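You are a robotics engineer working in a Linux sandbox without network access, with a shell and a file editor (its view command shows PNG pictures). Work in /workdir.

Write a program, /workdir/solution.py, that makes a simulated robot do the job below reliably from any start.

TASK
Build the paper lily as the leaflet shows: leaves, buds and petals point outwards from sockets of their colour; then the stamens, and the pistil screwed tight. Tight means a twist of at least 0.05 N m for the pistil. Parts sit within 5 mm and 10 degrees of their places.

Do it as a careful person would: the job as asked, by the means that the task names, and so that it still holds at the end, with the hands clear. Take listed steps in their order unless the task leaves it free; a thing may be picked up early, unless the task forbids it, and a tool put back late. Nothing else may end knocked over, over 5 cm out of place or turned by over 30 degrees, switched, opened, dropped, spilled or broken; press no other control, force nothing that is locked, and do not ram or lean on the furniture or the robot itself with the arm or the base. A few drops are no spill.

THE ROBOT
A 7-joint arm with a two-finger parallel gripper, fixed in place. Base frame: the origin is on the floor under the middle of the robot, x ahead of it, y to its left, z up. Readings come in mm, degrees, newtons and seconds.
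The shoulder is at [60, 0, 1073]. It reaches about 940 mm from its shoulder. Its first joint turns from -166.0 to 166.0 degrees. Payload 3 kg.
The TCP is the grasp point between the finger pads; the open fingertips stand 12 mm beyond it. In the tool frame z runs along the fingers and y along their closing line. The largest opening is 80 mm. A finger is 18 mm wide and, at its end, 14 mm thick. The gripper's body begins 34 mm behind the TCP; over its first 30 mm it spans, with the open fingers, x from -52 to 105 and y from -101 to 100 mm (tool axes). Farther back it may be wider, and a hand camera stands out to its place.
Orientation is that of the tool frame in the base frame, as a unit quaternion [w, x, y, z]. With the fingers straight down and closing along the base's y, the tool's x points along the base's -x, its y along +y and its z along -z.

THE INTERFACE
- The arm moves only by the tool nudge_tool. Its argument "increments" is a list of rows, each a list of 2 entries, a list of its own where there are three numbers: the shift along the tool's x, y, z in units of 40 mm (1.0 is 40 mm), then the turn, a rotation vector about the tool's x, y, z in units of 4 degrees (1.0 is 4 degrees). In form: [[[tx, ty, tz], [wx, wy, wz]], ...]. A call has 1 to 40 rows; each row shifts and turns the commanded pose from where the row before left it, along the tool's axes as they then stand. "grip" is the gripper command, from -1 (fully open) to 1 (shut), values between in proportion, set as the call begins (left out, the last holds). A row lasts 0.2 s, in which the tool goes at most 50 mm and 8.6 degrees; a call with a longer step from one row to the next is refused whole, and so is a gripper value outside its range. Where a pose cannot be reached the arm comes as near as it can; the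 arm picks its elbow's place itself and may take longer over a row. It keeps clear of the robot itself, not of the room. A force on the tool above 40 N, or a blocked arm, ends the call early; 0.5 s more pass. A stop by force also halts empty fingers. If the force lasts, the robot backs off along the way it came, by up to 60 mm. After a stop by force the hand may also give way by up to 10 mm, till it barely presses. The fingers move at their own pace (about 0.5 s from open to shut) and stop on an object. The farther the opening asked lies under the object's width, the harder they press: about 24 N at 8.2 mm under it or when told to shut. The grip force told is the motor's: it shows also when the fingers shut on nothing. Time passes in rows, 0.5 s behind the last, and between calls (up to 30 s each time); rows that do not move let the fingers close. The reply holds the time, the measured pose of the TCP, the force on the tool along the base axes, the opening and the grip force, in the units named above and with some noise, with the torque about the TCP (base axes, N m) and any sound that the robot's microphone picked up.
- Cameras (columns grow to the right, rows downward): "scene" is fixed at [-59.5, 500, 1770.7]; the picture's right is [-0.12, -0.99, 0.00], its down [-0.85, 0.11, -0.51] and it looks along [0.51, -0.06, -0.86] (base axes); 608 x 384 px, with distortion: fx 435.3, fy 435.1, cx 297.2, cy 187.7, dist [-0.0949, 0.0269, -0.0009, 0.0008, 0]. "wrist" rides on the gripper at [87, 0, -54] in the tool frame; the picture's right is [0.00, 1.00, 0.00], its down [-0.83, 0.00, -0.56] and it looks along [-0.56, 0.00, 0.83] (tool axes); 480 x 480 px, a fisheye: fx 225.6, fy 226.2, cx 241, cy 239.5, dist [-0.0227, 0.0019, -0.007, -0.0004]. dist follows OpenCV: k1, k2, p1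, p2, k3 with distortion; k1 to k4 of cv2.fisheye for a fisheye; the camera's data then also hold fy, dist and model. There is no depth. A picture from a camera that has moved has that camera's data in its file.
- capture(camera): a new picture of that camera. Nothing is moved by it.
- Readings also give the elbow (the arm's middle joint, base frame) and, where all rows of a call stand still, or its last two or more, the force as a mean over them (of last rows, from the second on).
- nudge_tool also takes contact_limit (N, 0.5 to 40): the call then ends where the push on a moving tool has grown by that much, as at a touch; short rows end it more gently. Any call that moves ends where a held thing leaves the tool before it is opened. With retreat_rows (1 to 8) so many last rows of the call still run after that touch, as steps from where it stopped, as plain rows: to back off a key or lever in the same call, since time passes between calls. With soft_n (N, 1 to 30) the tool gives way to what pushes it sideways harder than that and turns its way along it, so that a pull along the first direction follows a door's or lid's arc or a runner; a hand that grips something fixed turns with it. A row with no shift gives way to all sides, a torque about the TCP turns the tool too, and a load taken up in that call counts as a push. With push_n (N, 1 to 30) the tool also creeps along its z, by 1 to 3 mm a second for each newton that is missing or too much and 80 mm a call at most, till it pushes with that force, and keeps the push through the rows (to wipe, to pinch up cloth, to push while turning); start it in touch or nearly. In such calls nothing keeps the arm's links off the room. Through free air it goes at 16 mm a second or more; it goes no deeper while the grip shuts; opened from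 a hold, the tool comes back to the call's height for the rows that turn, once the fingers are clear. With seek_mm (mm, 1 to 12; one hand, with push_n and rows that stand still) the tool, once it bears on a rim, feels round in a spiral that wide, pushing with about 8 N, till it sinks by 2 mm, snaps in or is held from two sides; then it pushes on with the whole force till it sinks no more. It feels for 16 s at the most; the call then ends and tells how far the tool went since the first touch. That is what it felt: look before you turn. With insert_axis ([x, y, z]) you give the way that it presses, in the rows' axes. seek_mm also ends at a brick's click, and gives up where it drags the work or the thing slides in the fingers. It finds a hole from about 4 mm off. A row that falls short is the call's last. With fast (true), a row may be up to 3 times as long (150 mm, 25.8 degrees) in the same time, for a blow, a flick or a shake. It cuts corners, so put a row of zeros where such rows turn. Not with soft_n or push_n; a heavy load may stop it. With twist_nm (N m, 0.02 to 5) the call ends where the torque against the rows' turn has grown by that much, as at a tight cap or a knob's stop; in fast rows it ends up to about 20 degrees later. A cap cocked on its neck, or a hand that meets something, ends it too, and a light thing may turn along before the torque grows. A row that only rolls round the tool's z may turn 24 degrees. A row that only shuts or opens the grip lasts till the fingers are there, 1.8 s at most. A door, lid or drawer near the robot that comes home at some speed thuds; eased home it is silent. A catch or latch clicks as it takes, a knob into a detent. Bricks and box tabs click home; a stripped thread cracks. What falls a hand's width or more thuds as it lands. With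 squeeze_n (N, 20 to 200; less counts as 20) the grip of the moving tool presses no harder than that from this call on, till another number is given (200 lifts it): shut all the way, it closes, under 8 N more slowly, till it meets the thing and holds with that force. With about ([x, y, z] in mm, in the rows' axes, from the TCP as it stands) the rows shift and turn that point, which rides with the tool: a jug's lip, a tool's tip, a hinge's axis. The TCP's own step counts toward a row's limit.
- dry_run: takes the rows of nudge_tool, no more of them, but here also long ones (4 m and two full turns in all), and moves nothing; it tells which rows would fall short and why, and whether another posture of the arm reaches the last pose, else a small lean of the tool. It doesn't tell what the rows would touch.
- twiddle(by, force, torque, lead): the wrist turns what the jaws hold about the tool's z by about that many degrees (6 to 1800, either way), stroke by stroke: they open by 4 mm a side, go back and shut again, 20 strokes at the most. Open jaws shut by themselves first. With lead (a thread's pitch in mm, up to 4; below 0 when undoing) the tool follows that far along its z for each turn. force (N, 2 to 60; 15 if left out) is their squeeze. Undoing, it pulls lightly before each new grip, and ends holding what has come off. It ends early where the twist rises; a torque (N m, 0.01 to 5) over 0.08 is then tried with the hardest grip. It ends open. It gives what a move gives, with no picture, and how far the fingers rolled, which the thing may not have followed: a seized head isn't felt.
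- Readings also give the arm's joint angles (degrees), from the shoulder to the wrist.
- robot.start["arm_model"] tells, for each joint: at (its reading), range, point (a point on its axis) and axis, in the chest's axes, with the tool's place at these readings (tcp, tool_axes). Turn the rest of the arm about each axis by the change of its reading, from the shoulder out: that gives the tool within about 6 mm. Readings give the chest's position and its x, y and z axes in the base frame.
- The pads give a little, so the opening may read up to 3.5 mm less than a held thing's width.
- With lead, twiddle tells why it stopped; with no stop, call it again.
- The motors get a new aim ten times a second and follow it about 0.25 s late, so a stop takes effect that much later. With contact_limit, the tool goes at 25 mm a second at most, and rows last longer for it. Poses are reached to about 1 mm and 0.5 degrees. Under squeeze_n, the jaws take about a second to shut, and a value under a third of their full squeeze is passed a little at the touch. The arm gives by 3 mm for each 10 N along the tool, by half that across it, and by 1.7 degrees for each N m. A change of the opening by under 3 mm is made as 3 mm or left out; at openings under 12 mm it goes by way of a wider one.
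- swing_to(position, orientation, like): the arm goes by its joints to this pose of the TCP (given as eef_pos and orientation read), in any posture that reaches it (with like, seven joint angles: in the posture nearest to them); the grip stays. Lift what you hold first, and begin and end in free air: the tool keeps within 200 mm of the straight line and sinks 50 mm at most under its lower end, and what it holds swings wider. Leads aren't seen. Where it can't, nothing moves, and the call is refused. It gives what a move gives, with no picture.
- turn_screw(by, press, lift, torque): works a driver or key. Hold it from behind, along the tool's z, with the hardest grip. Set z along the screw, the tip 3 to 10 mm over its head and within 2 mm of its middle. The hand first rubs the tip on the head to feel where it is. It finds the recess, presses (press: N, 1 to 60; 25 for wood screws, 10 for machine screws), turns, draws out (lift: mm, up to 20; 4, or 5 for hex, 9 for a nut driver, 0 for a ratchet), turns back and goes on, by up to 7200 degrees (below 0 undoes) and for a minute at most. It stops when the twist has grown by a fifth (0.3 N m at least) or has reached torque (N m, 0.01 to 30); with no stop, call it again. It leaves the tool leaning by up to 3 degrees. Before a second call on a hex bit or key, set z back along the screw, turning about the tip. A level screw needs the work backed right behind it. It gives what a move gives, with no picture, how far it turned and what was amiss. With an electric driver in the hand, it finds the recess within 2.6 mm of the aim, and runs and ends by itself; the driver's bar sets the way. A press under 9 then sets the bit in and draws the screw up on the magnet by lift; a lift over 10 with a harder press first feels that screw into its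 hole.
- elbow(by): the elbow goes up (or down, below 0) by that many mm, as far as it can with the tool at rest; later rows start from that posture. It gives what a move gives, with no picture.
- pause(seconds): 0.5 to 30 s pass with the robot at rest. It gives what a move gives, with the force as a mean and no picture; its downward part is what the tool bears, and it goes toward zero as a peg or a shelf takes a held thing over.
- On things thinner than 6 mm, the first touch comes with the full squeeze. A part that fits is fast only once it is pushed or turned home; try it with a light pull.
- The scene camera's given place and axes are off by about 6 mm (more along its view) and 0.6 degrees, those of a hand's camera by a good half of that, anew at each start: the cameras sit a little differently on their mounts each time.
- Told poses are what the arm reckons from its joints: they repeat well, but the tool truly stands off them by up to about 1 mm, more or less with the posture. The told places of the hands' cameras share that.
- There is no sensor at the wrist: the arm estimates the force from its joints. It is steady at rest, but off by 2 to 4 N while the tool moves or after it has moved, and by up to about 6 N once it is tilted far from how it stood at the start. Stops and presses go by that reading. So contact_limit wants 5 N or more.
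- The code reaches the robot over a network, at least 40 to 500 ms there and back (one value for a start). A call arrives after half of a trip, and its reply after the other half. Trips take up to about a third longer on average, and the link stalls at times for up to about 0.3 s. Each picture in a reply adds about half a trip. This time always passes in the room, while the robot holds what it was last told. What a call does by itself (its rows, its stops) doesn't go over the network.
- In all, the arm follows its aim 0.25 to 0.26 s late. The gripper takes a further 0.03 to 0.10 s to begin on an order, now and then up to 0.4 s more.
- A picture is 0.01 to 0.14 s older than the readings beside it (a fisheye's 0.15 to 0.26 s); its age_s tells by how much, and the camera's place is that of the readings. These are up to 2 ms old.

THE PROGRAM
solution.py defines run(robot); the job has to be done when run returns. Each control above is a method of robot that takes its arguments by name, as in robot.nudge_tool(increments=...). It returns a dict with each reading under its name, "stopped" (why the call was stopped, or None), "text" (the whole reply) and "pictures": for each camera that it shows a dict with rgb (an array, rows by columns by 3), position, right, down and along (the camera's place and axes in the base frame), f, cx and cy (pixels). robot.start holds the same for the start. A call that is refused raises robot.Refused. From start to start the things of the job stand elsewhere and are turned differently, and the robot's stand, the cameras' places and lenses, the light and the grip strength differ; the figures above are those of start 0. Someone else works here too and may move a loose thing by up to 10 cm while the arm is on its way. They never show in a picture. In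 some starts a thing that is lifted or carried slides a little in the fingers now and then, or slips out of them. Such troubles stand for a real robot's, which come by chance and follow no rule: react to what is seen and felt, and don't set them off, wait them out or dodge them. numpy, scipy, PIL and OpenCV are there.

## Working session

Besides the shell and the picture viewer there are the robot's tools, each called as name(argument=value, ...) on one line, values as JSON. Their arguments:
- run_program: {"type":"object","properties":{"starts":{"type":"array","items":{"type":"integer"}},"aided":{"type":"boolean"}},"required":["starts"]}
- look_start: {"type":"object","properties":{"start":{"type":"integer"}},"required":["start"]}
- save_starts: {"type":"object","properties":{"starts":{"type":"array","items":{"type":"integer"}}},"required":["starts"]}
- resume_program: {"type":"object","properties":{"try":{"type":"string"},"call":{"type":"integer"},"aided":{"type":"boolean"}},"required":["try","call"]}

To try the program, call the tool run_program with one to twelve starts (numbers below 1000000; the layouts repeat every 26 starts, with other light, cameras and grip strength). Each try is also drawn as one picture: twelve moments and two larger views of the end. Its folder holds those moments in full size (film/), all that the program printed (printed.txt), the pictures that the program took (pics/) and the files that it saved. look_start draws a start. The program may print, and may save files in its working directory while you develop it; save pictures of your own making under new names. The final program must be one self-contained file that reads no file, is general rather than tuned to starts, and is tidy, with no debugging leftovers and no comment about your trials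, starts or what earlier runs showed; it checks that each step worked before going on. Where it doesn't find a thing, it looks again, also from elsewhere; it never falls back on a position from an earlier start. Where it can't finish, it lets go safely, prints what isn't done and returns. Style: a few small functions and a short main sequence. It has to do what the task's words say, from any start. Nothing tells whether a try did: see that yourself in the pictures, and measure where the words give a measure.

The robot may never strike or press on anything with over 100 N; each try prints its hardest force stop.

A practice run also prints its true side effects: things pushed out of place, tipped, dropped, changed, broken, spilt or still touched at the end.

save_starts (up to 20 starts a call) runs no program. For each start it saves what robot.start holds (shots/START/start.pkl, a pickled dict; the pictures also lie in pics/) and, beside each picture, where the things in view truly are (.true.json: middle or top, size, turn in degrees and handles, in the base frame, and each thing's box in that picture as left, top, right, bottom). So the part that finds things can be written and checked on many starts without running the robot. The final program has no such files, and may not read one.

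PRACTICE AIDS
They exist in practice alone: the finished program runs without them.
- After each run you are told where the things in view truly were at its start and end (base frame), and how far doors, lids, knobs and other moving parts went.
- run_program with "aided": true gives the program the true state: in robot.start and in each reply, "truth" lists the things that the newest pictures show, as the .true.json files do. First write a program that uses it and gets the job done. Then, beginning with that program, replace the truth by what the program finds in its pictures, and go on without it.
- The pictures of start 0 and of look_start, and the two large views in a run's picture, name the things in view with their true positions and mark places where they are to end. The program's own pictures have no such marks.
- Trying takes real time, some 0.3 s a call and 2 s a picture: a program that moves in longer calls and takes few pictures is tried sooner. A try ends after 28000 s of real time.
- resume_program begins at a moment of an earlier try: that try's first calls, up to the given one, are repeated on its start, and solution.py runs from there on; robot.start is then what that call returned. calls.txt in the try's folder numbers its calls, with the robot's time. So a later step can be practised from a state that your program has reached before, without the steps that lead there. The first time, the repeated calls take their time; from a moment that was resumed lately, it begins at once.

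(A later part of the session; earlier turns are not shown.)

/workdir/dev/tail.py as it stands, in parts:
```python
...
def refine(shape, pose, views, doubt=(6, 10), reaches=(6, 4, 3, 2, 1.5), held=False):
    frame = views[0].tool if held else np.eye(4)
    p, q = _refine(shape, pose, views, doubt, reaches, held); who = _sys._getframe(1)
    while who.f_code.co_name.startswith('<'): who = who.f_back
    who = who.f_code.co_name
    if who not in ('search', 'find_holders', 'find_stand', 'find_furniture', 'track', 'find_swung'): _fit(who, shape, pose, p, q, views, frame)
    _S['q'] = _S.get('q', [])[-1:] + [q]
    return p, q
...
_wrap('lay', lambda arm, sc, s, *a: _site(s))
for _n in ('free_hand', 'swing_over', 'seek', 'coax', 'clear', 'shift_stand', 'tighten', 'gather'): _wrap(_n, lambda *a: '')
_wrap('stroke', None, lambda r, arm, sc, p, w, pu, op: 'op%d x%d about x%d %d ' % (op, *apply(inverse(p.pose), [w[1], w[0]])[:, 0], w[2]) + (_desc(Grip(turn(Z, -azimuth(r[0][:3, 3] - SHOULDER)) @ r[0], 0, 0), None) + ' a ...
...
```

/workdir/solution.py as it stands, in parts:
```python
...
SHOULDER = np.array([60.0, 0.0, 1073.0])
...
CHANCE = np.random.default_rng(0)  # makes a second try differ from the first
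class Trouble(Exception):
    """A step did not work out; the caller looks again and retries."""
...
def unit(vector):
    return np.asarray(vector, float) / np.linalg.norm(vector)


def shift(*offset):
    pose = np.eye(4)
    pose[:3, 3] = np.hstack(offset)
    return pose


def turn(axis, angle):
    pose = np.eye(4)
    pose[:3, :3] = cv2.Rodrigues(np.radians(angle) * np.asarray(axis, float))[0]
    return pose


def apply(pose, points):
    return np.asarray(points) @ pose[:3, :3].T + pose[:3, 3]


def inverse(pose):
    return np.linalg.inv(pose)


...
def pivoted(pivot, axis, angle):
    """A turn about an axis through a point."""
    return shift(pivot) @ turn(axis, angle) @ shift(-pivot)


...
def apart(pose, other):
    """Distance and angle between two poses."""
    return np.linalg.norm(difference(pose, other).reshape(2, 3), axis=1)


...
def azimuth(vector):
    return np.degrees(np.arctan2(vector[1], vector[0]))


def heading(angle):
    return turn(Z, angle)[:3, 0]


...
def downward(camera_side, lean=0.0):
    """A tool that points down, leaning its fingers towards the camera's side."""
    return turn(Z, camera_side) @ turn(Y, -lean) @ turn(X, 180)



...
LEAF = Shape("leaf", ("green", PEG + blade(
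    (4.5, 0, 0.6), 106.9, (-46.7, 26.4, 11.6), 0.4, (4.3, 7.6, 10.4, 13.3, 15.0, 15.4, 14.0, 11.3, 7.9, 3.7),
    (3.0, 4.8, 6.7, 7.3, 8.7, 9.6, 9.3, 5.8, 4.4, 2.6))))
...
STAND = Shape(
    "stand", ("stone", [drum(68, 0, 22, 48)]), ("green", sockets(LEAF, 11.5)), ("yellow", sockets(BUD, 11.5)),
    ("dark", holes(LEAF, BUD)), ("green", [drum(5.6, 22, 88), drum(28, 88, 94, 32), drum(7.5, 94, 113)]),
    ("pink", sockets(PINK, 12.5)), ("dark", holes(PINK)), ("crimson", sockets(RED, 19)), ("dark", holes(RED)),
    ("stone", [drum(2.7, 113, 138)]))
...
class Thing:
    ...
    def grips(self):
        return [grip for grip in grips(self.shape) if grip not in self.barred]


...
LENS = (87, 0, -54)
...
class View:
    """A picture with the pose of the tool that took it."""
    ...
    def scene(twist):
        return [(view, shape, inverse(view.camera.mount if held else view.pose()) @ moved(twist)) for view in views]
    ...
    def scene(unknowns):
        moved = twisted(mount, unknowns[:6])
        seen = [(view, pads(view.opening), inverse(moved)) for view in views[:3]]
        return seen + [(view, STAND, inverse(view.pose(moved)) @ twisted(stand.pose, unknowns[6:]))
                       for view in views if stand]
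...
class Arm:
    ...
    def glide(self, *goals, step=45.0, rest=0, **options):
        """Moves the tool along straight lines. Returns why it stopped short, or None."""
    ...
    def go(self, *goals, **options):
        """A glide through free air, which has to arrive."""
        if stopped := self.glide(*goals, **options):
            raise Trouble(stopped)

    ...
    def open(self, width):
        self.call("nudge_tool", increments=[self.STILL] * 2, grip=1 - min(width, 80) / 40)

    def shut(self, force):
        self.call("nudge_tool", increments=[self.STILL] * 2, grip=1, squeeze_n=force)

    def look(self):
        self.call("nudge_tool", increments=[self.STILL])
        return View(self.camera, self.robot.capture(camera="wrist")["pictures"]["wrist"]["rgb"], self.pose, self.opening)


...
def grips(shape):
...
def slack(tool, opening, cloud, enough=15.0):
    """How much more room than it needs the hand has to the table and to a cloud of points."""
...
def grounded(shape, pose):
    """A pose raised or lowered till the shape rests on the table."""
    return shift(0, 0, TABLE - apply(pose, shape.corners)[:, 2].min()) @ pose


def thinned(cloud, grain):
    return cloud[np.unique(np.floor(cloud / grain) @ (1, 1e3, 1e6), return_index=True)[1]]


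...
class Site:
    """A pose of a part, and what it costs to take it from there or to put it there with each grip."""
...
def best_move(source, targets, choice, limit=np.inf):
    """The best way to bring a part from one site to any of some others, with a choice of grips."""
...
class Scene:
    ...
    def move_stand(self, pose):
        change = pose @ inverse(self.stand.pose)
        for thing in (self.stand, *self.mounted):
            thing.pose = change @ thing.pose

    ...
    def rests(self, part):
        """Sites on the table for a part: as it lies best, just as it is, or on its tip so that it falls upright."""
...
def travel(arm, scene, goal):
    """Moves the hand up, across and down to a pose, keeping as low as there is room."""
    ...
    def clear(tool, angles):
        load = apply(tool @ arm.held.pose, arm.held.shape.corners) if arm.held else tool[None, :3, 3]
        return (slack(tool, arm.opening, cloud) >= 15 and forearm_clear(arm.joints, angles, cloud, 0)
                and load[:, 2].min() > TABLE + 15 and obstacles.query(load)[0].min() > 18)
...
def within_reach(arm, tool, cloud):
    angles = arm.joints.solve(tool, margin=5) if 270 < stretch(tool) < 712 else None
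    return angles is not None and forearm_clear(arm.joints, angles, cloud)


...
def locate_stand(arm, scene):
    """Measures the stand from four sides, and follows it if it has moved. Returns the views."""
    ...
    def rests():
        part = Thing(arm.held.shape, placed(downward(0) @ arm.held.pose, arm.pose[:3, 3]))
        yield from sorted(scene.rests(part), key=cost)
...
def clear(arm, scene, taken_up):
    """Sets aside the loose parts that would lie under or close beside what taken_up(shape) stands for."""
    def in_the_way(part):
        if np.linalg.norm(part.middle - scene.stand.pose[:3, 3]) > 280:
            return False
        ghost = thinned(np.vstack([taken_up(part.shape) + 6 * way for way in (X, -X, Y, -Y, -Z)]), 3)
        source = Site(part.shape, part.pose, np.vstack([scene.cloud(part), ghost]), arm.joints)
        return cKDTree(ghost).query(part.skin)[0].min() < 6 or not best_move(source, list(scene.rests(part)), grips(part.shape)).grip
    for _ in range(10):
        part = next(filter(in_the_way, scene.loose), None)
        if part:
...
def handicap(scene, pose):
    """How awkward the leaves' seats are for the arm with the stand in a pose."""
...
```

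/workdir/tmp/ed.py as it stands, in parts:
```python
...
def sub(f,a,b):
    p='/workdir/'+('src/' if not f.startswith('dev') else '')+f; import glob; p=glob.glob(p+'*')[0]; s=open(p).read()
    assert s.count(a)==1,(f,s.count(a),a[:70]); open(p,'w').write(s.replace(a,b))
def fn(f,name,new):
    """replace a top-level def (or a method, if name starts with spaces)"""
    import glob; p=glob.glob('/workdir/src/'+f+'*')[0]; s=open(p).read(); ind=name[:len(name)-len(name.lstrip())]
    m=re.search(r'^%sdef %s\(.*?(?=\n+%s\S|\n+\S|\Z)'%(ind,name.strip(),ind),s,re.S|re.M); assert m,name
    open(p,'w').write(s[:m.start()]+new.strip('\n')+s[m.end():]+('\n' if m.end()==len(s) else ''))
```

```bash
cd /workdir && cat src/p6_moves.py
```

```text
# ---------------------------------------------------------------- getting about

def raised(tool, height):
    """A tool pose at another height, drawn in or pushed out as far as the arm's reach asks for."""
    tool = shift(0, 0, height - tool[2, 3]) @ tool
    outward = heading(azimuth(tool[:3, 3] - SHOULDER))
    while tool[2, 3] > 950 and stretch(tool) > 705:
        tool = shift(-5 * outward) @ tool
    while stretch(tool) < 255:
        tool = shift(5 * outward) @ tool
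    return tool


def crossing(arm, goal, height):
    """Tool poses across the table at a height, turning as the joints do, and the joint angles on the way."""
    start, end = raised(arm.aim, height), raised(goal, height)
    here, there = arm.joints.solve(start, arm.angles), arm.joints.solve(end, arm.joints.solve(goal))
    if here is None or there is None:
        return [], []
    count = int(max(apart(start, end)[0] / 40, abs(there - here).max() / 7)) + 2
    angles = np.linspace(here, there, count)
    arc = np.linspace(*((radius(pose[:3, 3]), azimuth(pose[:3, 3] - SHOULDER)) for pose in (start, end)), count)
    poses = [placed(pose, (*SHOULDER[:2], height) + reach * heading(side))
             for pose, (reach, side) in zip(arm.joints.forward(angles)[0], arc)]
    return [start, *poses[1:-1], end], angles


def swing_over(arm, goal):
    """Changes the arm's posture high over the table; by way of a plain one, if it cannot be done at once."""
    above, angles = raised(goal, 1100), arm.joints.solve(goal)
    if angles is None:
        raise Trouble("the place is out of reach")
    arm.glide(raised(arm.aim, max(arm.aim[2, 3], 950)), raised(arm.aim, 1100))
    try:
        arm.swing(above, angles)
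    except Trouble:
        side = azimuth(arm.aim[:3, 3] - SHOULDER)
        plain = placed(downward(side), SHOULDER + 500 * heading(side) + 30 * Z)
        arm.swing(plain, arm.joints.solve(plain))
        arm.swing(above, angles)


def travel(arm, scene, goal):
    """Moves the hand up, across and down to a pose, keeping as low as there is room."""
    cloud = thinned(scene.cloud(), 8)
    obstacles = cKDTree(cloud)

    def clear(tool, angles):
        load = apply(tool @ arm.held.pose, arm.held.shape.corners) if arm.held else tool[None, :3, 3]
        return (slack(tool, arm.opening, cloud) >= 15 and forearm_clear(arm.joints, angles, cloud, 0)
                and load[:, 2].min() > TABLE + 15 and obstacles.query(load)[0].min() > 18)
    for height in np.arange(max(arm.aim[2, 3], goal[2, 3]), 1200, 25):
        path, angles = crossing(arm, goal, height)
        if path and all(map(clear, path, angles)):
            rise = path[:1] if height > arm.aim[2, 3] + 1 else []
            arrived = not arm.glide(*rise, *path[1:]) and abs(arm.angles - angles[-1]).max() < 60
            break
    else:
        arrived = False
    if not arrived or arm.joints.solve(goal, arm.angles) is None:
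        swing_over(arm, goal)
        arm.go(raised(goal, min(height, 1100)), step=30)
    if apart(arm.aim, goal)[0] > 1:
        arm.go(goal, step=30)


def within_reach(arm, tool, cloud):
    angles = arm.joints.solve(tool, margin=5) if 270 < stretch(tool) < 712 else None
    return angles is not None and forearm_clear(arm.joints, angles, cloud)


def look_at(arm, scene, spot, side, offset):
    """A view of a spot from above, with the camera off it by an offset and on about the given side of the hand."""
    cloud = thinned(scene.cloud(), 8)
    offset = offset - np.clip(radius(spot + offset) - 860, 0, 150) * heading(azimuth(spot - SHOULDER))
    for height, swivel, lean in product(range(160, 440, 40), (0, 40, -40, 90, -90, 180), (15, 30, 0, 45)):
        tool = downward(side + swivel, lean)
        tool = placed(tool, spot + offset + height * Z - tool[:3, :3] @ arm.camera.mount[:3, 3])
        if stretch(tool) < 700 and slack(tool, arm.opening, cloud, 25) >= 25 and within_reach(arm, tool, cloud):
            travel(arm, scene, tool)
            return arm.look()
    raise Trouble("no place to look from")


def look_around(arm, scene, spot):
    """Views of a spot from four sides, as far as the hand gets there."""
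    views = []
    for side in azimuth(spot - SHOULDER) + np.array([-20, -100, -180, -265]):
        with suppress(Trouble):
            views.append(look_at(arm, scene, spot + 90 * Z, side, 75 * heading(side)))
    return views or sweep(arm, scene)


def sweep(arm, scene):
    """Views of the whole table."""
    views = []
    for reach, side in CHANCE.uniform(-1, 1, 2) * (20, 6) + (
            (510, 100), (510, 73), (510, 45), (510, 17), (510, -10), (710, -8), (710, 18), (710, 45), (710, 72), (710, 98)):
        travel(arm, scene, placed(downward(side - 8, 25), SHOULDER + reach * heading(side) - 13 * Z))
        views.append(arm.look())
    return views


# ---------------------------------------------------------------- keeping track of things

def gather(scene, views, area):
    """Adds the parts within an area that are not accounted for."""
    for view in views:
        view.blot(view.visible, [EASEL.skin], scene.furniture[0].pose)
        for thing in (scene.stand, *scene.loose, *scene.mounted):
            coloured = [piece for piece, colour in zip(thing.shape.pieces, thing.shape.colours) if colour != "stone"]
            view.blot(view.unexplained, coloured, thing.pose)
    area = area & scene.bare
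    levels = [(shape, area, MARKS[shape][3]) for shape in MARKS]
    if scene.mounted:  # a part may have fallen on the flower
        levels += [(shape, area & footprint(scene.stand.middle[None], 150), range(35, 180, 15)) for shape in MARKS]
    for shape, region, heights in levels:
        if count := scene.missing(shape) - len(scene.spare(shape)):
            known = [part for part in scene.things() if part.shape is shape]
            scene.loose += find_parts(shape, count, views, region, heights, known)


def survey(arm, scene):
    """Finds the furniture, and all else on the table that is not accounted for."""
    views = sweep(arm, scene)
    if not scene.stand:
        calibrate(arm.camera, views)
    scene.top, leaflet, boards = find_furniture(views)
    scene.furniture = [leaflet, *boards]
    scene.stand = scene.stand or Thing(STAND, find_stand(STAND, views, scene.top & scene.bare)[0])
    gather(scene, views + (locate_stand(arm, scene) if scene.mounted else []), True)
    scene.furniture += [holder for board in boards for holder in find_holders(views, board)]


def locate_stand(arm, scene):
    """Measures the stand from four sides, and follows it if it has moved. Returns the views."""
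    for _ in range(4):
        spot, flower = scene.stand.pose[:3, 3], scene.flower()
        views = look_around(arm, scene, spot)
        pose, quality = track(flower, scene.stand.pose, views, (2, 2, 0.3, 0.03, 0.03, 2))
        if quality < 0.5:
            found = find_stand(flower, views, footprint(spot[None], 160))
            pose, quality = found if found[1] > quality else (pose, quality)
        if quality < 0.3:
            pose = find_stand(flower, sweep(arm, scene), scene.top & scene.bare)[0]
        scene.move_stand(pose)
        if quality > 0.3 and np.linalg.norm(pose[:3, 3] - spot) < 15:
            return views
    raise Trouble("the stand is not to be seen")


def settled(scene, part, pose, views):
    """A fitted pose, corrected by what the part rests on. A lying pistil's is unrolled, as its flats do not show."""
    shape, corners = part.shape, apply(pose, part.shape.corners)
    if corners[:, 2].min() > TABLE + 2 and gap_in_plan(corners, scene.cloud(part)) > 4:
        lower, quality = refine(shape, grounded(shape, pose), views, (3, 3, 0.3, 3, 3, 3), (4, 3, 2, 1.5))
        pose = lower if quality > 0.4 else pose
    if shape is PISTIL and tilt(pose) > 30:
        return pose @ turn(Z, azimuth(pose[2]) + 90)
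    height = apply(pose, PEG[0])[:, 2].min() - TABLE
    if shape in RESTING and height < 15 and tilt(pose) < 90:  # the peg's end is on the table or on a board
        return shift(0, 0, round(height, -1) - height) @ pose
    return pose


def find_again(scene, part, views):
    """The pose of a part about its last place, and how well it fits."""
    pose, quality = track(part.shape, part.pose, views, part.doubt)
    quality -= absurdity(part.shape, pose)
    if quality > 0.75:
        return pose, quality
    found = search(part.shape, apply(pose, MARKS[part.shape][0]), views)
    margin = 0.3 if quality > 0.3 and scene.sits(Thing(part.shape, pose)) else 0.1
    return found if found[1] > quality + margin else (pose, quality)


def inspect(arm, scene, part):
    """Measures a loose part from close by and returns the views. If it is not there, it is sought nearby."""
    side, views = azimuth(part.middle - SHOULDER), []
    for offset in (55 * heading(side + 90), 100 * heading(side + 30)):
        pair = [look_at(arm, scene, part.middle, side, sign * offset) for sign in (-1, 1)]
        scene.follow(pair, part.middle)
        views += [view.behind(scene.stand, *scene.mounted) for view in pair]
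        pose, quality = find_again(scene, part, views)
        if quality > 0.65:
            break
    if quality > 0.4:
        part.pose = settled(scene, part, pose, views)
        return views
    seek(arm, scene, part)
    raise Trouble(f"the {part.shape.name} is not where it was")


def seek(arm, scene, part):
    """Forgets a part, and looks for what lies about its last place."""
    scene.loose.remove(part)
    gather(scene, look_around(arm, scene, part.middle), footprint(part.middle[None], 170))


def find_swung(shape, pose, view):
    """The likeliest pose of a held part that has swung or slid far between the pads."""
    starts = [shift(slide * Z) @ pivoted(7 * Z, Y, angle) @ pose for angle, slide in product(range(-88, 89, 8), (0, 4))]
    poses, qualities = zip(*(refine(shape, start, [view], (3, 0.6, 3, 2, 5, 2), WIDE, held=True) for start in starts))
    return poses[np.argmax(qualities + agreement(shape, view.tool @ poses, [view]))]


def fit_held(arm, view, fit):
    """The held part's pose in the tool frame, and how well it fits a view."""
    pose, doubt = arm.grasp, np.repeat([0.6, 2.0], 3)
    if arm.opening < 8.6 and abs(pose[1, 1]) > 0.7:  # a collar that is pressed flat can only move along the pads
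        pose = twisted(pose, np.r_[-pose[1, 3] * Y, np.degrees(np.cross(pose[:3, 1], Y)) * np.sign(pose[1, 1])])
        doubt[[1, 3, 5]] /= 5
    return fit(arm.held.shape, pose, [view], doubt, held=True)


def see_held(arm):
    """Measures how the part sits in the fingers, out in the open. Returns the view past it, and how well it shows."""
    view, part = arm.look(), arm.held
    pose, quality = fit_held(arm, view, track)
    part.pose = pose if quality > 0.3 else find_swung(part.shape, arm.grasp, view)
    if (apart(arm.grasp, part.pose) > (1.5, 4)).any():
        arm.grasp = part.pose
    return view.behind(Thing(part.shape, view.tool @ part.pose)), quality


# ---------------------------------------------------------------- handling parts

def pick(arm, scene, part, grip, views):
    """Brings the fingers round a part, and takes it."""
    arm.open(grip.opening)
    travel(arm, scene, part.pose @ grip.tool @ shift(0, 0, -HOVER))
    view = arm.look().behind(scene.stand, *scene.mounted)
    pose, quality = refine(part.shape, part.pose, [view], (2, 4))
    if quality < 0.3 or np.linalg.norm(apply(pose - part.pose, part.shape.middle)) > 7:
        raise Trouble(f"the {part.shape.name} is not under the fingers")
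    part.pose = refine(part.shape, part.pose, views + [view], part.doubt, (4, 3, 2, 1.5))[0]
    arm.settle(part.pose @ grip.tool @ shift(0, 0, -14))
    arm.glide(part.pose @ grip.tool, step=3, contact_limit=8)
    part.doubt = LYING
    if apart(arm.pose, part.pose @ grip.tool)[0] > 3:
        raise Trouble(f"the fingers meet something on the way to the {part.shape.name}")
    take_hold(arm, scene, part, grip, view)


def take_hold(arm, scene, part, grip, before):
    """Shuts the fingers on a part, lifts it and looks at how it sits."""
    arm.shut(20 if part.shape in (BUD, STAMENS) else 25)
    if abs(arm.opening - grip.width) > 4:
        arm.open(grip.opening + 4)
        raise Trouble(f"the fingers missed the {part.shape.name}")
    scene.loose.remove(part)
    arm.held, place, plugged = part, part.pose, part.plugged
    arm.grasp = part.pose = inverse(arm.pose) @ place
    if plugged:  # a peg that leans in its socket would jam
        peg = place @ shift(-8 * Z)
        arm.go(placed(turn(Z, azimuth(peg[:3, 0])), peg[:3, 3]) @ inverse(peg) @ arm.aim, step=1.5, rest=1)
    arm.go(shift(0, 0, 20) @ arm.aim, step=3 if plugged else 5)
    arm.go(shift(0, 0, 20) @ arm.aim, step=15)
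    after, quality = see_held(arm)
    if plugged and place[2, 3] < TABLE + 30 and scene.boards and not board_stayed(scene, part, before, after):
        arm.glide(shift(0, 0, -40) @ arm.aim, step=2)
        let_go(arm, scene, place)
        raise Trouble(f"the {part.shape.name} sticks in its holder")
    if quality < 0.3:
        raise Trouble(f"the {part.shape.name} sits badly in the fingers")
    arm.grasp = part.pose


def board_stayed(scene, part, before, after):
    """Whether the board stayed behind: it shows in its place in two views, or the part's peg shows bare."""
    board = min(scene.boards, key=lambda board: apart(board.pose, after.tool)[0])
    first, second = (refine(BOARD, board.pose, [view], np.divide(FLAT, 4))[1] for view in (before, after))
    peg = Shape("peg", (part.shape.colours[-1], PEG[:1]))
    return second > first * (0.8 - agreement(peg, (after.tool @ part.pose)[None], [after])[0])


def held_grip(arm):
    return Grip(inverse(arm.held.pose), arm.opening + 0.5, 0)


def give_up(arm, scene, pose):
    """Counts the held part as loose again, in the pose in which it is expected to end."""
    part, arm.held = arm.held, None
    part.pose = pose
    scene.loose.append(part)
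    return part


def let_go(arm, scene, pose):
    """Opens the fingers a little and backs away along them."""
    give_up(arm, scene, pose)
    arm.open(max(arm.opening + RELEASE + 0.5, 13))
    arm.go(arm.aim @ shift(0, 0, -HOVER), step=8)


def check_holder(arm, scene, site):
    """Measures the holder of a site from above, and forgets it if it does not show as an empty one."""
    holder, spot = site.socket, site.pose[:3, 3]
    view = look_at(arm, scene, spot, azimuth(spot - SHOULDER), 0 * Z)
    pose, quality = refine(HOLDER, holder.pose, [view], (3, 3, 0.1, 0.01, 0.01, 0.01), (5, 3, 2, 1.5))
    if quality < 0.18:
        scene.furniture.remove(holder)
        raise Trouble("the holder is not where it was")
    holder.pose = pose


def locate_seat(arm, scene, site, view, height):
    """Measures a socket in a view from above and in a second one, with the held part at a height over it."""
    base, pose = site.socket, site.socket.pose
    if base is scene.stand:
        pose, quality = track(scene.flower(), pose, [view], (1, 1, 0.2, 0.02, 0.02, 1))
        if quality < 0.3:
            raise Trouble("the stand is not where it was")
    arm.settle(shift(0, 0, height) @ pose @ site.seat @ held_grip(arm).tool)
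    close = arm.look().behind(Thing(site.shape, arm.pose @ arm.held.pose))
    views = [view.behind(*scene.mounted), close.behind(*scene.mounted)]
    pose = refine(base.shape, pose, views, (1, 1, 0.4, 0.02, 0.02, 0.7), (4, 3, 2, 1.5))[0]
    if base is scene.stand:
        scene.move_stand(shift(0, 0, base.pose[2, 3] - pose[2, 3]) @ pose)
    return pose @ site.seat


def hover(arm, scene, site, height):
    """Holds the part at a height over its socket and measures it. Returns the view, and how well the part shows."""
    travel(arm, scene, shift(0, 0, height) @ site.socket.pose @ site.seat @ held_grip(arm).tool)
    view, quality = see_held(arm)
    if quality < 0.3:
        raise Trouble(f"the {site.shape.name} sits badly in the fingers")
    return view, quality


def insert(arm, scene, site):
    """Lowers the held part into a socket or on to the stud, and lets it go if it went in.

    The rim slopes, so the height at which a try is stopped tells how far off the middle it was.
    A part that is hidden down in the flower is lifted and looked at, and put back the same way if it was in.
    """
    lead, grasp, width, entered = LEADS.get(site.shape, 11), arm.held.pose, arm.opening, False
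    limit = 6.5 if site.shape is BUD and width > 9 else 9
    spots = np.mgrid[-4:4.1:0.25, -4:4.1:0.25].reshape(2, -1).T
    sight = unit(apply(inverse(grasp), LENS))[:2]  # the camera tells least about what is off along its view
    astray = spots - (1.0 * (site.shape is LEAF and site.socket is scene.stand), 0)
    odds = np.exp(-(astray ** 2).sum(1) / 3 + (astray @ sight) ** 2 / 5)

    def inside(offset):
        return offset[2] < lead - 3.7 and np.linalg.norm(offset[:2]) < 3.5 and abs(arm.opening - width) < 1
    view, shown = hover(arm, scene, site, lead + 60)
    for _ in range(9):
        grip, spot = held_grip(arm), spots[odds.argmax()]
        if site.gap(grip) == np.inf or apart(grasp, arm.held.pose)[1] > 10:
            return
        seat = locate_seat(arm, scene, site, view, lead + 12)
        tool, last = seat @ shift(spot, 0) @ grip.tool, np.clip(3, site.gap(grip) - 1.5, site.gap(grip) + 1.5)
        arm.settle(shift(0, 0, lead + 3) @ tool, contact_limit=14)
        arm.glide(shift(0, 0, max(last, lead - 6.5)) @ tool, step=1, contact_limit=limit, rest=1)
        low = inverse(seat) @ arm.pose
        pose, quality = fit_held(arm, arm.look().behind(scene.stand, *scene.mounted), refine)
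        seen = quality > max(0.7 * shown, 0.3)
        offset = apply(low, (pose if seen else arm.held.pose)[:3, 3])
        if inside(offset) and (seen or entered or site.socket is not scene.stand):
            arm.glide(shift(0, 0, last - offset[2]) @ arm.aim, step=1.5, contact_limit=6, rest=1)
            arm.held.doubt = SOCKETED
            return let_go(arm, scene, seat)
        arm.go(shift(0, 0, 15) @ arm.aim, step=4)
        view, shown = hover(arm, scene, site, lead + 60)
        offset = apply(low, arm.held.pose[:3, 3])
        if not (entered := inside(offset)):
            miss = abs(spots - (spot + offset[:2]) / 2).max(1)
            odds *= (miss > 0.8) * (0.1 + np.exp(-0.5 * (lead - 3.3 + np.minimum(miss, 3.6) - offset[2]) ** 2))


def lay(arm, scene, site):
    """Sets the held part on the table."""
    travel(arm, scene, shift(0, 0, 40) @ site.pose @ held_grip(arm).tool)
    see_held(arm)
    tool = shift(0, 0, min(site.gap(held_grip(arm)), 25)) @ site.pose @ held_grip(arm).tool
    arm.settle(shift(0, 0, 4) @ tool)
    arm.glide(shift(0, 0, -0.5) @ tool, step=1.5, contact_limit=8, rest=1)
    let_go(arm, scene, (site.fall or site).pose)


def put(arm, scene, sites):
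    """Puts the held part at the first of some sites that takes it, or else at the best place on the table."""
    def cost(site):
        return site.put(grip) + site.effort(grip) if site.put(grip) < np.inf else np.inf

    def rests():
        part = Thing(arm.held.shape, placed(downward(0) @ arm.held.pose, arm.pose[:3, 3]))
        yield from sorted(scene.rests(part), key=cost)
    grip = held_grip(arm)
    for site in chain(sites, rests()):
        if cost(site) < np.inf:
            (insert if site.socket else lay)(arm, scene, site)
            if not arm.held:
                return
            grip = held_grip(arm)
    raise Trouble(f"there is no place for the {arm.held.shape.name}")


def way_aside(scene, part):
    """The best move of a part to a roomy place on the table."""
    return best_move(scene.source(part), list(scene.rests(part)), part.grips)


def awkwardness(scene, part, pose):
    """How poorly a part would lie in a pose: hard to grip, far off, hemmed in, or near the table's edge."""
    site, middle = Site(part.shape, pose, scene.cloud(part), scene.joints), apply(pose, part.shape.middle)
    grip = min([20] + [grip.cost + site.take(grip) for grip in grips(part.shape) if grip.cost < 15])
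    inland = ndimage.distance_transform_edt(scene.top)[cell_of(middle)] * CELL
    return (grip + max(radius(pose[:3, 3]) - 750, 0) / 8 + max(radius(middle) - 750, 0) / 20 + max(50 - inland, 0) / 3
            - min(gap_in_plan(site.others[site.others[:, 2] > site.skin[:, 2].min() + 3], site.skin), 30) / 4)


def swings(scene, part):
    """The free ways to swing a lying part round, best first: the point it turns on, the one to push, and the angle."""
    cloud, skin, root = scene.cloud(part), thinned(part.skin, 3), part.pose[:3, 3]
    spans = np.linalg.norm(skin - root, axis=1)
    belly, tip = skin[np.where(spans > 25, skin[:, 2], np.inf).argmin()], skin[spans.argmax()]
    levers = [(belly, root), (root, belly)] + [(belly, tip)] * int(np.linalg.norm(tip - belly) > 35)
    obstacles = cKDTree(cloud[cloud[:, 2] > skin[:, 2].min() + 3])

    def room(pivot, angle):
        return obstacles.query(apply(pivoted(pivot, Z, angle), skin), distance_upper_bound=5)[0].min()
    free = [(pivot, end, side * angle) for (pivot, end), side, angle in product(levers, (1, -1), (20, 35, 60, 90, 120))
            if min(room(pivot, side * step) for step in range(5, angle + 1, 5)) > min(room(pivot, 0), 4) - 2]
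    return sorted(free, key=lambda way: awkwardness(scene, part, pivoted(way[0], Z, way[2]) @ part.pose)
                  + abs(way[2]) / 40 + CHANCE.uniform(0, 2 + len(part.barred)))


def stroke(arm, scene, part, swing, pusher, opening):
    """The tool's way for a swing, or None. The pusher, given as points in the tool frame, keeps low down."""
    (pivot, end, angle), cloud, skin = swing, thinned(scene.cloud(part), 3), part.skin
    trees, point = {False: cKDTree(cloud), True: cKDTree(skin)}, pusher[pusher[:, 2] > pusher[:, 2].max() - 1].mean(0)

    def free(tool, of_part=False):
        return (trees[of_part].query(apply(tool, pusher), distance_upper_bound=3)[0].min() > 1.5 + of_part
                and slack(tool, opening, skin if of_part else cloud, 0) >= 0)
    leans = (0, 20, 35, 46) if opening else (0, 15)  # leaning fingers would sweep the whole part along
    for share, lean, swivel, height in product((0.92, 0.75), leans, (0, 30, -30, 60, -60, 90, -90), (2, 7, 12)):
        spot = pivot + share * (end - pivot)
        tool = downward(azimuth(spot - SHOULDER) + swivel, lean)
        tool = placed(tool, np.r_[(spot - apply(tool, point))[:2], TABLE + height - apply(tool, pusher)[:, 2].min()])
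        arc = [shift(apply(pivoted(pivot, Z, step * np.sign(angle)), spot) - spot) @ tool for step in range(-70, 130, 5)]
        first = next((index for index in range(14, -1, -1) if free(arc[index], True)), 14)
        path = arc[first:first + abs(angle) // 5 + 2]
        if first < 14 and all(stretch(tool) < 708 and free(tool) for tool in path) and all(
                free(shift(0, 0, 30) @ tool) and within_reach(arm, tool, cloud) for tool in (path[0], path[-1])):
            return path
    return None


def push(arm, scene, part, swing, path):
    """Swings a part by a gentle stroke."""
    travel(arm, scene, shift(0, 0, 35) @ path[0])
    arm.settle(shift(0, 0, 20) @ path[0])
    arm.glide(path[0], step=3, contact_limit=6)
    arm.glide(*path[1:], step=4, contact_limit=10)
    arm.glide(shift(path[-2][:3, 3] - path[-1][:3, 3]) @ arm.aim, shift(0, 0, 35) @ arm.aim, step=8)
    part.pose = pivoted(swing[0], Z, swing[2]) @ part.pose


def rake(arm, scene, part, swing, pistil):
    """Swings a part that is too far off for the fingers with the foot of the pistil."""
    views, move = inspect(arm, scene, pistil), way_aside(scene, pistil)
    if not move.grip:
        return coax(arm, scene, pistil)
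    pick(arm, scene, pistil, move.grip, views)
    if path := stroke(arm, scene, part, swing, pistil.skin, arm.opening):
        push(arm, scene, part, swing, path)
    put(arm, scene, [move.target])


def coax(arm, scene, part):
    """Frees a part that no grip fits: takes a neighbour away, or swings the part so that it lies more handily."""
    for other in scene.loose:
        if other is not part and gap_in_plan(other.skin, part.skin) < 15 and way_aside(scene, other).grip:
            views = inspect(arm, scene, other)
            if (move := way_aside(scene, other)).grip:
                return carry(arm, scene, other, views, move)
    for swing in swings(scene, part) if not part.plugged else ():
        if path := stroke(arm, scene, part, swing, FINGERTIPS.skin, 0):
            arm.open(0)
            push(arm, scene, part, swing, path)
            return arm.open(30)
        for pistil in scene.spare(PISTIL) if part.shape is not PISTIL else ():
            if stroke(arm, scene, part, swing, apply(inverse(grips(PISTIL)[0].tool), PISTIL.skin), 16):
                return rake(arm, scene, part, swing, pistil)
    raise Trouble(f"the {part.shape.name} lies where the hand cannot get at it")


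def carry(arm, scene, part, views, move, seats=()):
    """Makes a planned move with a part. Without a plan, or after three failures, the part is coaxed instead."""
    part.barred.append(move.grip)
    if not move.grip or len(part.barred) % 4 == 0:
        return coax(arm, scene, part)
    if move.target.socket in scene.furniture:
        check_holder(arm, scene, move.target)
    pick(arm, scene, part, move.grip, views)
    put(arm, scene, [move.target, *seats])
    part.barred.clear()
```

```bash
cd /workdir && sed -n 60,72p src/p1_shapes.py; echo ...; sed -n 8,18p src/p2_vision.py; echo ...; sed -n 44,54p src/p2_vision.py; echo ...; sed -n 140,156p src/p2_vision.py; echo ...; sed -n 146,151p src/p3_arm.py; echo ...; sed -n 18,44p src/p4_plan.py; echo ...; sed -n 118,135p src/p5_scene.py; cat tmp/ed.py; cat mk
```

```text
            shares += [0.5 if len(piece) == 4 else 0.25] * len(faces)
            colours += [colour] * len(faces)
        a, b, c = np.swapaxes(triangles, 0, 1)
        return np.array(triangles), np.cross(b - a, c - a) * np.c_[shares], np.array(colours)

    @cached_property
    def probes(self):
        """A few points spread evenly over the surface, with their normals, scaled to a total of 1, and their colours."""
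        triangles, normals, colours = self.facets
        areas = np.linalg.norm(normals, axis=1)
        picks = np.searchsorted(np.cumsum(areas), np.linspace(0.002, 0.998, 200) * areas.sum())
        points = np.einsum("nk,nkd->nd", np.random.default_rng(0).dirichlet([1, 1, 1], 200), triangles[picks])
        return points, normals[picks] / areas[picks, None] / 200, colours[picks]
...
        "green": [(-0.55, -0.4), (-0.3, -0.3)], "lime": [(-0.38, -0.13), (-0.22, -0.12)],
        "pink": [(0.11, 0.11), (0.18, 0.35), (0, 0.25)], "red": [(0.22, 0.7), (0, 0.6)],
        "orange": [(-0.42, 0.45), (-0.25, 0.35)]}
# How far each hue speaks for a colour.
COLOURS = {"table": {"table": 1}, "wood": {"wood": 1}, "stone": {"white": 1}, "crimson": {"red": 1},
           "orange": {"orange": 1, "pink": 0.8, "red": 0.6, "wood": 0.3}, "green": {"green": 1, "lime": 0.8}, "lime": {"lime": 1, "green": 0.9, "yellow": 0.4},
           "yellow": {"yellow": 1, "lime": 0.4}, "pink": {"pink": 1, "white": 0.5},
           "red": {"red": 1, "pink": 0.6, "white": 0.35}, "blush": {"pink": 1, "red": -2}}


@lru_cache
...
        self.gain = np.float32(white[1] / white)
        rows, columns = np.indices(picture["rgb"].shape[:2])
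        self.open = np.float32(np.hypot(columns - self.centre[0], rows - self.centre[1]) < self.focus[0])

    def pixels(self, points):
        """Where points in the camera's frame show."""
        across = np.hypot(points[..., 0], points[..., 1]) + 1e-9
        angle = np.minimum(np.arctan2(across, points[..., 2]), 1.5)
        return points[..., :2] * (angle * np.polyval(self.lens, angle ** 2) / across)[..., None] * self.focus + self.centre

    def outline(self, shape, pose):
...
        lines = pixels[:, None] + normals[:, None] * steps[:, None]
        image, likeness = lookup(self.image, lines), np.zeros(lines.shape[:2])
        for colour in set(colours):
            likeness[colours == colour] = lookup(self.layer(colour), lines[colours == colour])
        slope = np.linalg.norm(image[:, 6:-4] - image[:, 4:-6], axis=2)
        drop = np.clip((likeness[:, :-10] + likeness[:, 2:-8] - likeness[:, 8:-2] - likeness[:, 10:]) / 1.2, 0.02, 1)
        merit = slope * drop * np.exp(-0.5 * (steps[5:-5] / reach) ** 2)
        rows, best = np.arange(len(points)), merit.argmax(1)
        for _ in range(2):
            best = np.clip(best, 1, slope.shape[1] - 2)
            before, top, after = (slope[rows, best + step] for step in (-1, 0, 1))
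            offset = steps[5:-5][best] + np.clip((before - after) / np.minimum(before - 2 * top + after, -1e-6) / 4, -1, 1)
            best = best + np.argmax([before, top, after], 0) - 1
        return points, normals, pixels + normals * offset[:, None], np.clip(merit.max(1) / 10, 0, 1)


# ---------------------------------------------------------------- fitting shapes to pictures
...
    def shut(self, force):
        self.call("nudge_tool", increments=[self.STILL] * 2, grip=1, squeeze_n=force)

    def look(self):
        self.call("nudge_tool", increments=[self.STILL])
        return View(self.camera, self.robot.capture(camera="wrist")["pictures"]["wrist"]["rgb"], self.pose, self.opening)
...
def collar_grips(shape):
    """Pinches of the collar with a corner of the pads, which leave the blade untouched.

    The shallow ones stay above the rim of a socket; the rolled ones are for a part that lies on its side.
    """
    sheet = shape.skin[(shape.skin[:, 0] > 2) & (abs(shape.skin[:, :2]).max(1) > 4.4)]
    kinds = [(0, None, 13), (0, 9.2, 13)] + [(side * roll, depth, room) for side in (1, -1) for roll, depth, room in (
        (26, 9.2, 8), (30, 9.4, 6), (35, 9.8, 6), (40, 10.2, 6), (60, 6.3, 10), (75, 9.2, 10), (90, 9.2, 10), (110, 9.2, 10))]
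    for (roll, depth, room), lean, side in product(kinds, range(-48, 49, 6), (0, 180)):
        depth = depth or 10.3 + max(lean / 20, -lean / 10)
        axes = turn(X, roll) @ turn(Y, lean) @ turn(Z, side) @ turn(X, 180)
        pinched = np.vstack(PEG if abs(roll) > 50 else PEG[1:]) @ axes[:3, :3]
        middle, width = (pinched.max(0) + pinched.min(0)) / 2, np.ptp(pinched[:, 1])
        outward = 1 if side == 0 else -1
        x, y, z = (sheet @ axes[:3, :3] - middle * Y).T
        blade = np.min(outward * x[(abs(y) > width / 2 - 0.5) & (z + depth < 13.4)], initial=99)
        offset = max(np.clip(lean / 3, 0, 6), 10.4 - blade)
        tool = axes @ shift(-outward * offset, middle[1], -depth)
        blinding = max(0, 25 - np.linalg.norm(shape.skin - apply(tool, LENS), axis=1).min())
        if offset < 8.6 and depth < 12.3 and blinding < 10:
            cost = min(abs(roll) / 5, 3 + abs(roll) / 10) + 2 * max(0, depth - 9.2) + max(0, offset - 7) + abs(lean) / 40 + blinding / 4
            yield Grip(tool, width, cost, room)


def peg_grips():
    """Pinches of the peg alone, for a part that lies upside down."""
    for lean, side in product(range(-60, 61, 10), (0, 180)):
...
        for _ in range(3):
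            spot = FLOOR_PLAN[peak(merit)]
            merit[footprint(spot[None], 80)] = -np.inf
            yield spot

    def rests(self, part):
        """Sites on the table for a part: as it lies best, just as it is, or on its tip so that it falls upright."""
        shape, cloud = part.shape, self.cloud(part)
        plan, places = cKDTree(cloud[:, :2]), list(product(self.spots(cloud), CHANCE.uniform(0, 60) + np.r_[:360:60]))

        def sites(attitude, cost):
            poses = (grounded(shape, shift(spot) @ turn(Z, yaw) @ attitude @ shift(-shape.middle)) for spot, yaw in places)
            return [Site(shape, pose, cloud, self.joints, cost=cost + apart(pose, part.pose)[0] / 1000)
                    for pose in poses if plan.query(apply(pose, shape.corners)[:, :2])[0].min() > 12]
        yield from (upright := sites(turn(Y, RESTING[shape]), 1) if shape in RESTING else [])
        yield from (site for attitude in STEADY.get(shape, ()) for site in sites(attitude, 2))
        yield from sites(turn(Z, -azimuth(part.pose[:3, 0])) @ placed(part.pose, 0 * Z), 4 if shape in RESTING else 15)
        tip = shape.corners[shape.corners[:, 0].argmax()]
import re,sys
def sub(f,a,b):
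    p='/workdir/'+('src/' if not f.startswith('dev') else '')+f; import glob; p=glob.glob(p+'*')[0]; s=open(p).read()
    assert s.count(a)==1,(f,s.count(a),a[:70]); open(p,'w').write(s.replace(a,b))
def fn(f,name,new):
    """replace a top-level def (or a method, if name starts with spaces)"""
    import glob; p=glob.glob('/workdir/src/'+f+'*')[0]; s=open(p).read(); ind=name[:len(name)-len(name.lstrip())]
    m=re.search(r'^%sdef %s\(.*?(?=\n+%s\S|\n+\S|\Z)'%(ind,name.strip(),ind),s,re.S|re.M); assert m,name
    open(p,'w').write(s[:m.start()]+new.strip('\n')+s[m.end():]+('\n' if m.end()==len(s) else ''))
#!/bin/bash
cd /workdir; cat src/p*.py > solution.py; [ "$1" = final ] || cat dev/tail.py $1 >> solution.py; python3 -m py_compile solution.py && wc -l solution.py
```

```bash
cd /workdir && cp -r src tmp/src_v8 && cat > tmp/e.py <<'EOF'
from ed import *
sub('p1','"""A few points spread evenly over the surface, with their normals, scaled to a total of 1, and their colours."""','"""A few points spread evenly over the surface, their normals (scaled to a total of 1) and their colours."""')
sub('p2','''           "orange": {"orange": 1, "pink": 0.8, "red": 0.6, "wood": 0.3}, "green": {"green": 1, "lime": 0.8}, "lime": {"lime": 1, "green": 0.9, "yellow": 0.4},
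           "yellow": {"yellow": 1, "lime": 0.4}, "pink": {"pink": 1, "white": 0.5},
           "red": {"red": 1, "pink": 0.6, "white": 0.35}, "blush": {"pink": 1, "red": -2}}''','''           "orange": {"orange": 1, "pink": 0.8, "red": 0.6, "wood": 0.3}, "green": {"green": 1, "lime": 0.8},
           "lime": {"lime": 1, "green": 0.9, "yellow": 0.4}, "yellow": {"yellow": 1, "lime": 0.4},
           "pink": {"pink": 1, "white": 0.5}, "red": {"red": 1, "pink": 0.6, "white": 0.35},
           "blush": {"pink": 1, "red": -2}}''')
sub('p2','''        return points[..., :2] * (angle * np.polyval(self.lens, angle ** 2) / across)[..., None] * self.focus + self.centre''','''        scale = angle * np.polyval(self.lens, angle ** 2) / across
        return points[..., :2] * scale[..., None] * self.focus + self.centre''')
sub('p2','''            offset = steps[5:-5][best] + np.clip((before - after) / np.minimum(before - 2 * top + after, -1e-6) / 4, -1, 1)''','''            bend = np.minimum(before - 2 * top + after, -1e-6)
            offset = steps[5:-5][best] + np.clip((before - after) / bend / 4, -1, 1)''')
sub('p3','''        return View(self.camera, self.robot.capture(camera="wrist")["pictures"]["wrist"]["rgb"], self.pose, self.opening)''','''        picture = self.robot.capture(camera="wrist")["pictures"]["wrist"]
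        return View(self.camera, picture["rgb"], self.pose, self.opening)''')
sub('p4','''    kinds = [(0, None, 13), (0, 9.2, 13)] + [(side * roll, depth, room) for side in (1, -1) for roll, depth, room in (
        (26, 9.2, 8), (30, 9.4, 6), (35, 9.8, 6), (40, 10.2, 6), (60, 6.3, 10), (75, 9.2, 10), (90, 9.2, 10), (110, 9.2, 10))]
''','''    rolled = [(26, 9.2, 8), (30, 9.4, 6), (35, 9.8, 6), (40, 10.2, 6),
              (60, 6.3, 10), (75, 9.2, 10), (90, 9.2, 10), (110, 9.2, 10)]
    kinds = [(0, None, 13), (0, 9.2, 13)] + [(side * roll, *rest) for side in (1, -1) for roll, *rest in rolled]
''')
sub('p4','''            cost = min(abs(roll) / 5, 3 + abs(roll) / 10) + 2 * max(0, depth - 9.2) + max(0, offset - 7) + abs(lean) / 40 + blinding / 4
''','''            cost = (min(abs(roll) / 5, 3 + abs(roll) / 10) + 2 * max(0, depth - 9.2) + max(0, offset - 7)
                    + abs(lean) / 40 + blinding / 4)
''')
sub('p5','''            poses = (grounded(shape, shift(spot) @ turn(Z, yaw) @ attitude @ shift(-shape.middle)) for spot, yaw in places)
''','''            poses = (grounded(shape, shift(spot) @ turn(Z, yaw) @ attitude @ shift(-shape.middle))
                     for spot, yaw in places)
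''')
sub('p6','''    views = []
    for reach, side in CHANCE.uniform(-1, 1, 2) * (20, 6) + (
            (510, 100), (510, 73), (510, 45), (510, 17), (510, -10), (710, -8), (710, 18), (710, 45), (710, 72), (710, 98)):
''','''    stations = [(510, side) for side in (100, 73, 45, 17, -10)] + [(710, side) for side in (-8, 18, 45, 72, 98)]
    views = []
    for reach, side in CHANCE.uniform(-1, 1, 2) * (20, 6) + stations:
''')
sub('p6','''        arc = [shift(apply(pivoted(pivot, Z, step * np.sign(angle)), spot) - spot) @ tool for step in range(-70, 130, 5)]
''','''        arc = [shift(apply(pivoted(pivot, Z, step), spot) - spot) @ tool for step in np.sign(angle) * np.r_[-70:130:5]]
''')
sub('p7','''        source = Site(part.shape, part.pose, np.vstack([scene.cloud(part), ghost]), arm.joints)
        return cKDTree(ghost).query(part.skin)[0].min() < 6 or not best_move(source, list(scene.rests(part)), grips(part.shape)).grip
''','''        source = Site(part.shape, part.pose, np.vstack([scene.cloud(part), ghost]), arm.joints)
        return (cKDTree(ghost).query(part.skin)[0].min() < 6
                or not best_move(source, list(scene.rests(part)), grips(part.shape)).grip)
''')
# split insert
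sub('p6','''def insert(arm, scene, site):''','''def likely_spots(scene, site, grasp):
    """Spots round the measured middle of a socket, and the odds that the peg goes in at each."""
    spots = np.mgrid[-4:4.1:0.25, -4:4.1:0.25].reshape(2, -1).T
    sight = unit(apply(inverse(grasp), LENS))[:2]  # the camera tells least about what is off along its view
    astray = spots - (1.0 * (site.shape is LEAF and site.socket is scene.stand), 0)
    return spots, np.exp(-(astray ** 2).sum(1) / 3 + (astray @ sight) ** 2 / 5)


def insert(arm, scene, site):''')
sub('p6','''    spots = np.mgrid[-4:4.1:0.25, -4:4.1:0.25].reshape(2, -1).T
    sight = unit(apply(inverse(grasp), LENS))[:2]  # the camera tells least about what is off along its view
    astray = spots - (1.0 * (site.shape is LEAF and site.socket is scene.stand), 0)
    odds = np.exp(-(astray ** 2).sum(1) / 3 + (astray @ sight) ** 2 / 5)

''','''    spots, odds = likely_spots(scene, site, grasp)

''')
# split shift_stand
fn('p7','shift_stand','''
def handier(scene, home):
    """The best pose for the stand within a small shift and turn from where it stood."""
    inward = -heading(azimuth(home[:3, 3] - SHOULDER))
    return min((shift(turn(Z, side)[:3, :3] @ inward * distance) @ home @ turn(Z, angle)
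                for distance, side, angle in product((20, 42), (0, 40, -40), (0, 13, -13, 26, -26))),
               key=lambda pose: handicap(scene, pose) + apart(home, pose).sum() / 100)


def shift_stand(arm, scene, home):
    """Sets the stand a little nearer and turns it a little, if the arm cannot serve all its sockets otherwise."""
    if handicap(scene, scene.stand.pose) < 1:
        return
    goal = handier(scene, home)
    clear(arm, scene, lambda shape: apply(goal, STAND.skin))
    cloud = thinned(scene.cloud(scene.stand), 6)
    pinches = [turn(Z, yaw) @ shift(0, 1.5, 108.5) @ downward(side) for yaw in (0, 120, 240) for side in (0, 180)]
    pinch = next((pinch for pinch in pinches if all(
        slack(pose @ pinch, 62, cloud) > 5 and within_reach(arm, pose @ pinch, cloud)
        for pose in (scene.stand.pose, goal))), None)
    if pinch is None:
        return
    arm.open(62)
    travel(arm, scene, shift(0, 0, 50) @ scene.stand.pose @ pinch)
    quality = refine(STAND, scene.stand.pose, [arm.look()], (1.5, 1))[1]
    if quality < 0.3 or arm.glide(scene.stand.pose @ pinch, step=4, contact_limit=8):
        raise Trouble("the stand is not under the fingers")
    arm.shut(40)
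    arm.glide(shift(0, 0, 4) @ arm.aim, shift(0, 0, 4) @ goal @ pinch, goal @ pinch, step=2, rest=2)
    scene.move_stand(arm.pose @ inverse(pinch))
    arm.open(62)
    arm.go(shift(0, 0, 50) @ arm.aim, step=10)
    locate_stand(arm, scene)
''')
EOF
cd tmp && python3 e.py; cd ..; awk 'length>120{print FILENAME": "FNR": "$0}' src/*.py; ./mk; python3 -m pyflakes solution.py 2>/dev/null | head; cat dev/tail.py | head -80
```

```text
2028 solution.py


# ======== development hooks (not part of the final program)
import pickle as _pk, time as _time, traceback as _tb, sys as _sys
_L = open('log.txt', 'w'); _V = []; _F = []; _S = {'n': 0, 'arm': None, 'depth': 0, 'scene': None}; _t0 = _time.process_time()
def _rss(): import resource; return resource.getrusage(resource.RUSAGE_SELF).ru_maxrss // 1024
def _eul(p): return ' '.join('%.1f' % v for v in np.r_[p[:3, 3], Rotation.from_matrix(p[:3, :3]).as_euler('ZYX', degrees=True)])
def _v(a): return ' '.join('%.1f' % v for v in np.ravel(a))
def _log(*a):
    print('c%d' % _S['n'], '  ' * _S['depth'], *a, file=_L, flush=True)
def _desc(g, sh):
    e = Rotation.from_matrix(((turn(Y, 17.7) if sh is BUD else np.eye(4)) @ g.tool @ turn(X, 180))[:3, :3]).as_euler('XYZ', degrees=True)
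    return 'r%.0fl%.0f%s' % (e[0], e[1], 'i' if abs(e[2]) > 90 else 'o')
_call = Arm.call
def _c(self, control, **k):
    _S['n'] += 1; _S['arm'] = self
    r = _call(self, control, **k)
    snd = [l for l in self.reading['text'].split('\n') if 'sound' in l.lower() or 'heard' in l.lower()]
    if snd: _log('SOUND', snd)
    if r or 'squeeze_n' in k or control != 'nudge_tool':
        _log(control, {a: b for a, b in k.items() if a in ('contact_limit', 'squeeze_n', 'by')}, 'op %.1f g%.0f' % (self.opening, self.reading['gripper_force']), 'F', _v(self.reading['contact_force']), (r or '')[:90] if control != 'twiddle' else (r, _v(self.pose[:3, 3]), self.reading['text'][:300]))
    return r
Arm.call = _c
_look = Arm.look
def _l(self):
    v = _look(self); _S['n'] += 1; v.n = len(_V)
    _V.append(dict(tool=v.tool, opening=v.opening, mount=self.camera.mount, call=_S['n'], angles=self.angles)); return v
Arm.look = _l
_refine = refine
def refine(shape, pose, views, doubt=(6, 10), reaches=(6, 4, 3, 2, 1.5), held=False):
    frame = views[0].tool if held else np.eye(4)
    p, q = _refine(shape, pose, views, doubt, reaches, held); who = _sys._getframe(1)
    while who.f_code.co_name.startswith('<'): who = who.f_back
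    who = who.f_code.co_name
    if who not in ('search', 'find_holders', 'find_stand', 'find_furniture', 'track', 'find_swung'): _fit(who, shape, pose, p, q, views, frame)
    _S['q'] = _S.get('q', [])[-1:] + [q]
    return p, q
def _fit(who, shape, pose, p, q, views, frame, extra=''):
    _log('f%d' % len(_F), who, shape.name, 'v', *[v.n for v in views], 'q %.2f' % q + extra, 'd', _v(difference(pose, p)))
    _F.append((shape.name, frame @ pose, frame @ p, [v.n for v in views], q, who))
_track = track
def track(shape, pose, views, doubt, held=False):
    frame = views[0].tool if held else np.eye(4)
    p, q = _track(shape, pose, views, doubt, held)
    _fit(_sys._getframe(1).f_code.co_name, shape, pose, p, q, views, frame, ' (%.2f %.2f)' % tuple(_S['q'])); return p, q
_search = search
def search(shape, spot, views):
    p, q = _search(shape, spot, views); _fit('search', shape, shift(spot), p, q, views, np.eye(4)); return p, q
def _wrap(name, before=None, after=None):
    f = globals().get(name)
    if f is None: return
    def g(*a, **k):
        if before: _log(name, before(*a, **k))
        _S['depth'] += 1
        try: r = f(*a, **k)
        finally: _S['depth'] -= 1
        if after: _log(name, '->', after(r, *a, **k))
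        return r
    globals()[name] = g
_ti = Trouble.__init__
def _tr(self, *a): _ti(self, *a); _log('TROUBLE', *a); _S.setdefault('tr', []).append('c%d %s' % (_S['n'], str(a[0])[:60]))
Trouble.__init__ = _tr
def _site(s): return '%s(%s)' % (s.socket.shape.name[:5] if s.socket else 'table%d' % s.cost, _eul(s.pose))
def _snap(scene):
    if scene.stand: _S.setdefault('scenes', []).append((_S['n'], [(k, t.shape.name, t.pose.copy()) for k in ('furniture', 'loose', 'mounted') for t in getattr(scene, k)] + [('stand', 'stand', scene.stand.pose.copy())], scene.top))
    if len(_S.get('scenes', [])) % 5 == 1: _dump()
    return ''
def _dump(): _pk.dump(dict(views=_V, fits=_F, scenes=_S['scenes'], start=_S['start']), open('dump.pkl', 'wb'))
_wrap('advance', lambda arm, sc, sh: '=== %s m%d cpu%d %dMB' % (sh.name, len(sc.mounted), _time.process_time() - _t0, _rss()) + _snap(sc))
_wrap('inspect', None, lambda r, arm, sc, p: p.shape.name + ' ' + _eul(p.pose) + ' r%d low %.1f' % (radius(p.middle), p.skin[:, 2].min() - TABLE) + _snap(sc))
_wrap('carry', lambda arm, sc, p, v, m, *a: 'none' if not m.grip else '%.1f %s %s gap %.1f' % (m.cost, _desc(m.grip, p.shape), _site(m.target), m.target.gap(m.grip)))
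_glide = Arm.glide
def _g(self, *goals, **k):
    r = _glide(self, *goals, **k)
    if r == 'the arm fell short' or 'push_n' in k: _log('PUSH' if 'push_n' in k else 'SHORT', _v(difference(goals[-1], self.pose)), 'z %.1f' % (self.pose[2, 3] - TABLE), 'F', _v(self.reading['contact_force']), 'st %d' % stretch(goals[-1]), *([self.angles.round().astype(int), self.reading['text'][:160].replace('\n', '|')] if r else []))
    return r
Arm.glide = _g
_wrap('take_hold', None, lambda r, arm, sc, p, g, v: 'held-plan ' + _v(difference(inverse(g.tool), arm.held.pose)))
_wrap('insert', lambda arm, sc, s: _site(s) + ' gap %.1f' % s.gap(held_grip(arm)) + _snap(sc))
_wrap('let_go', lambda arm, sc, p: 'off ' + _v(difference(np.eye(4), inverse(p) @ arm.pose @ arm.held.pose)))
```

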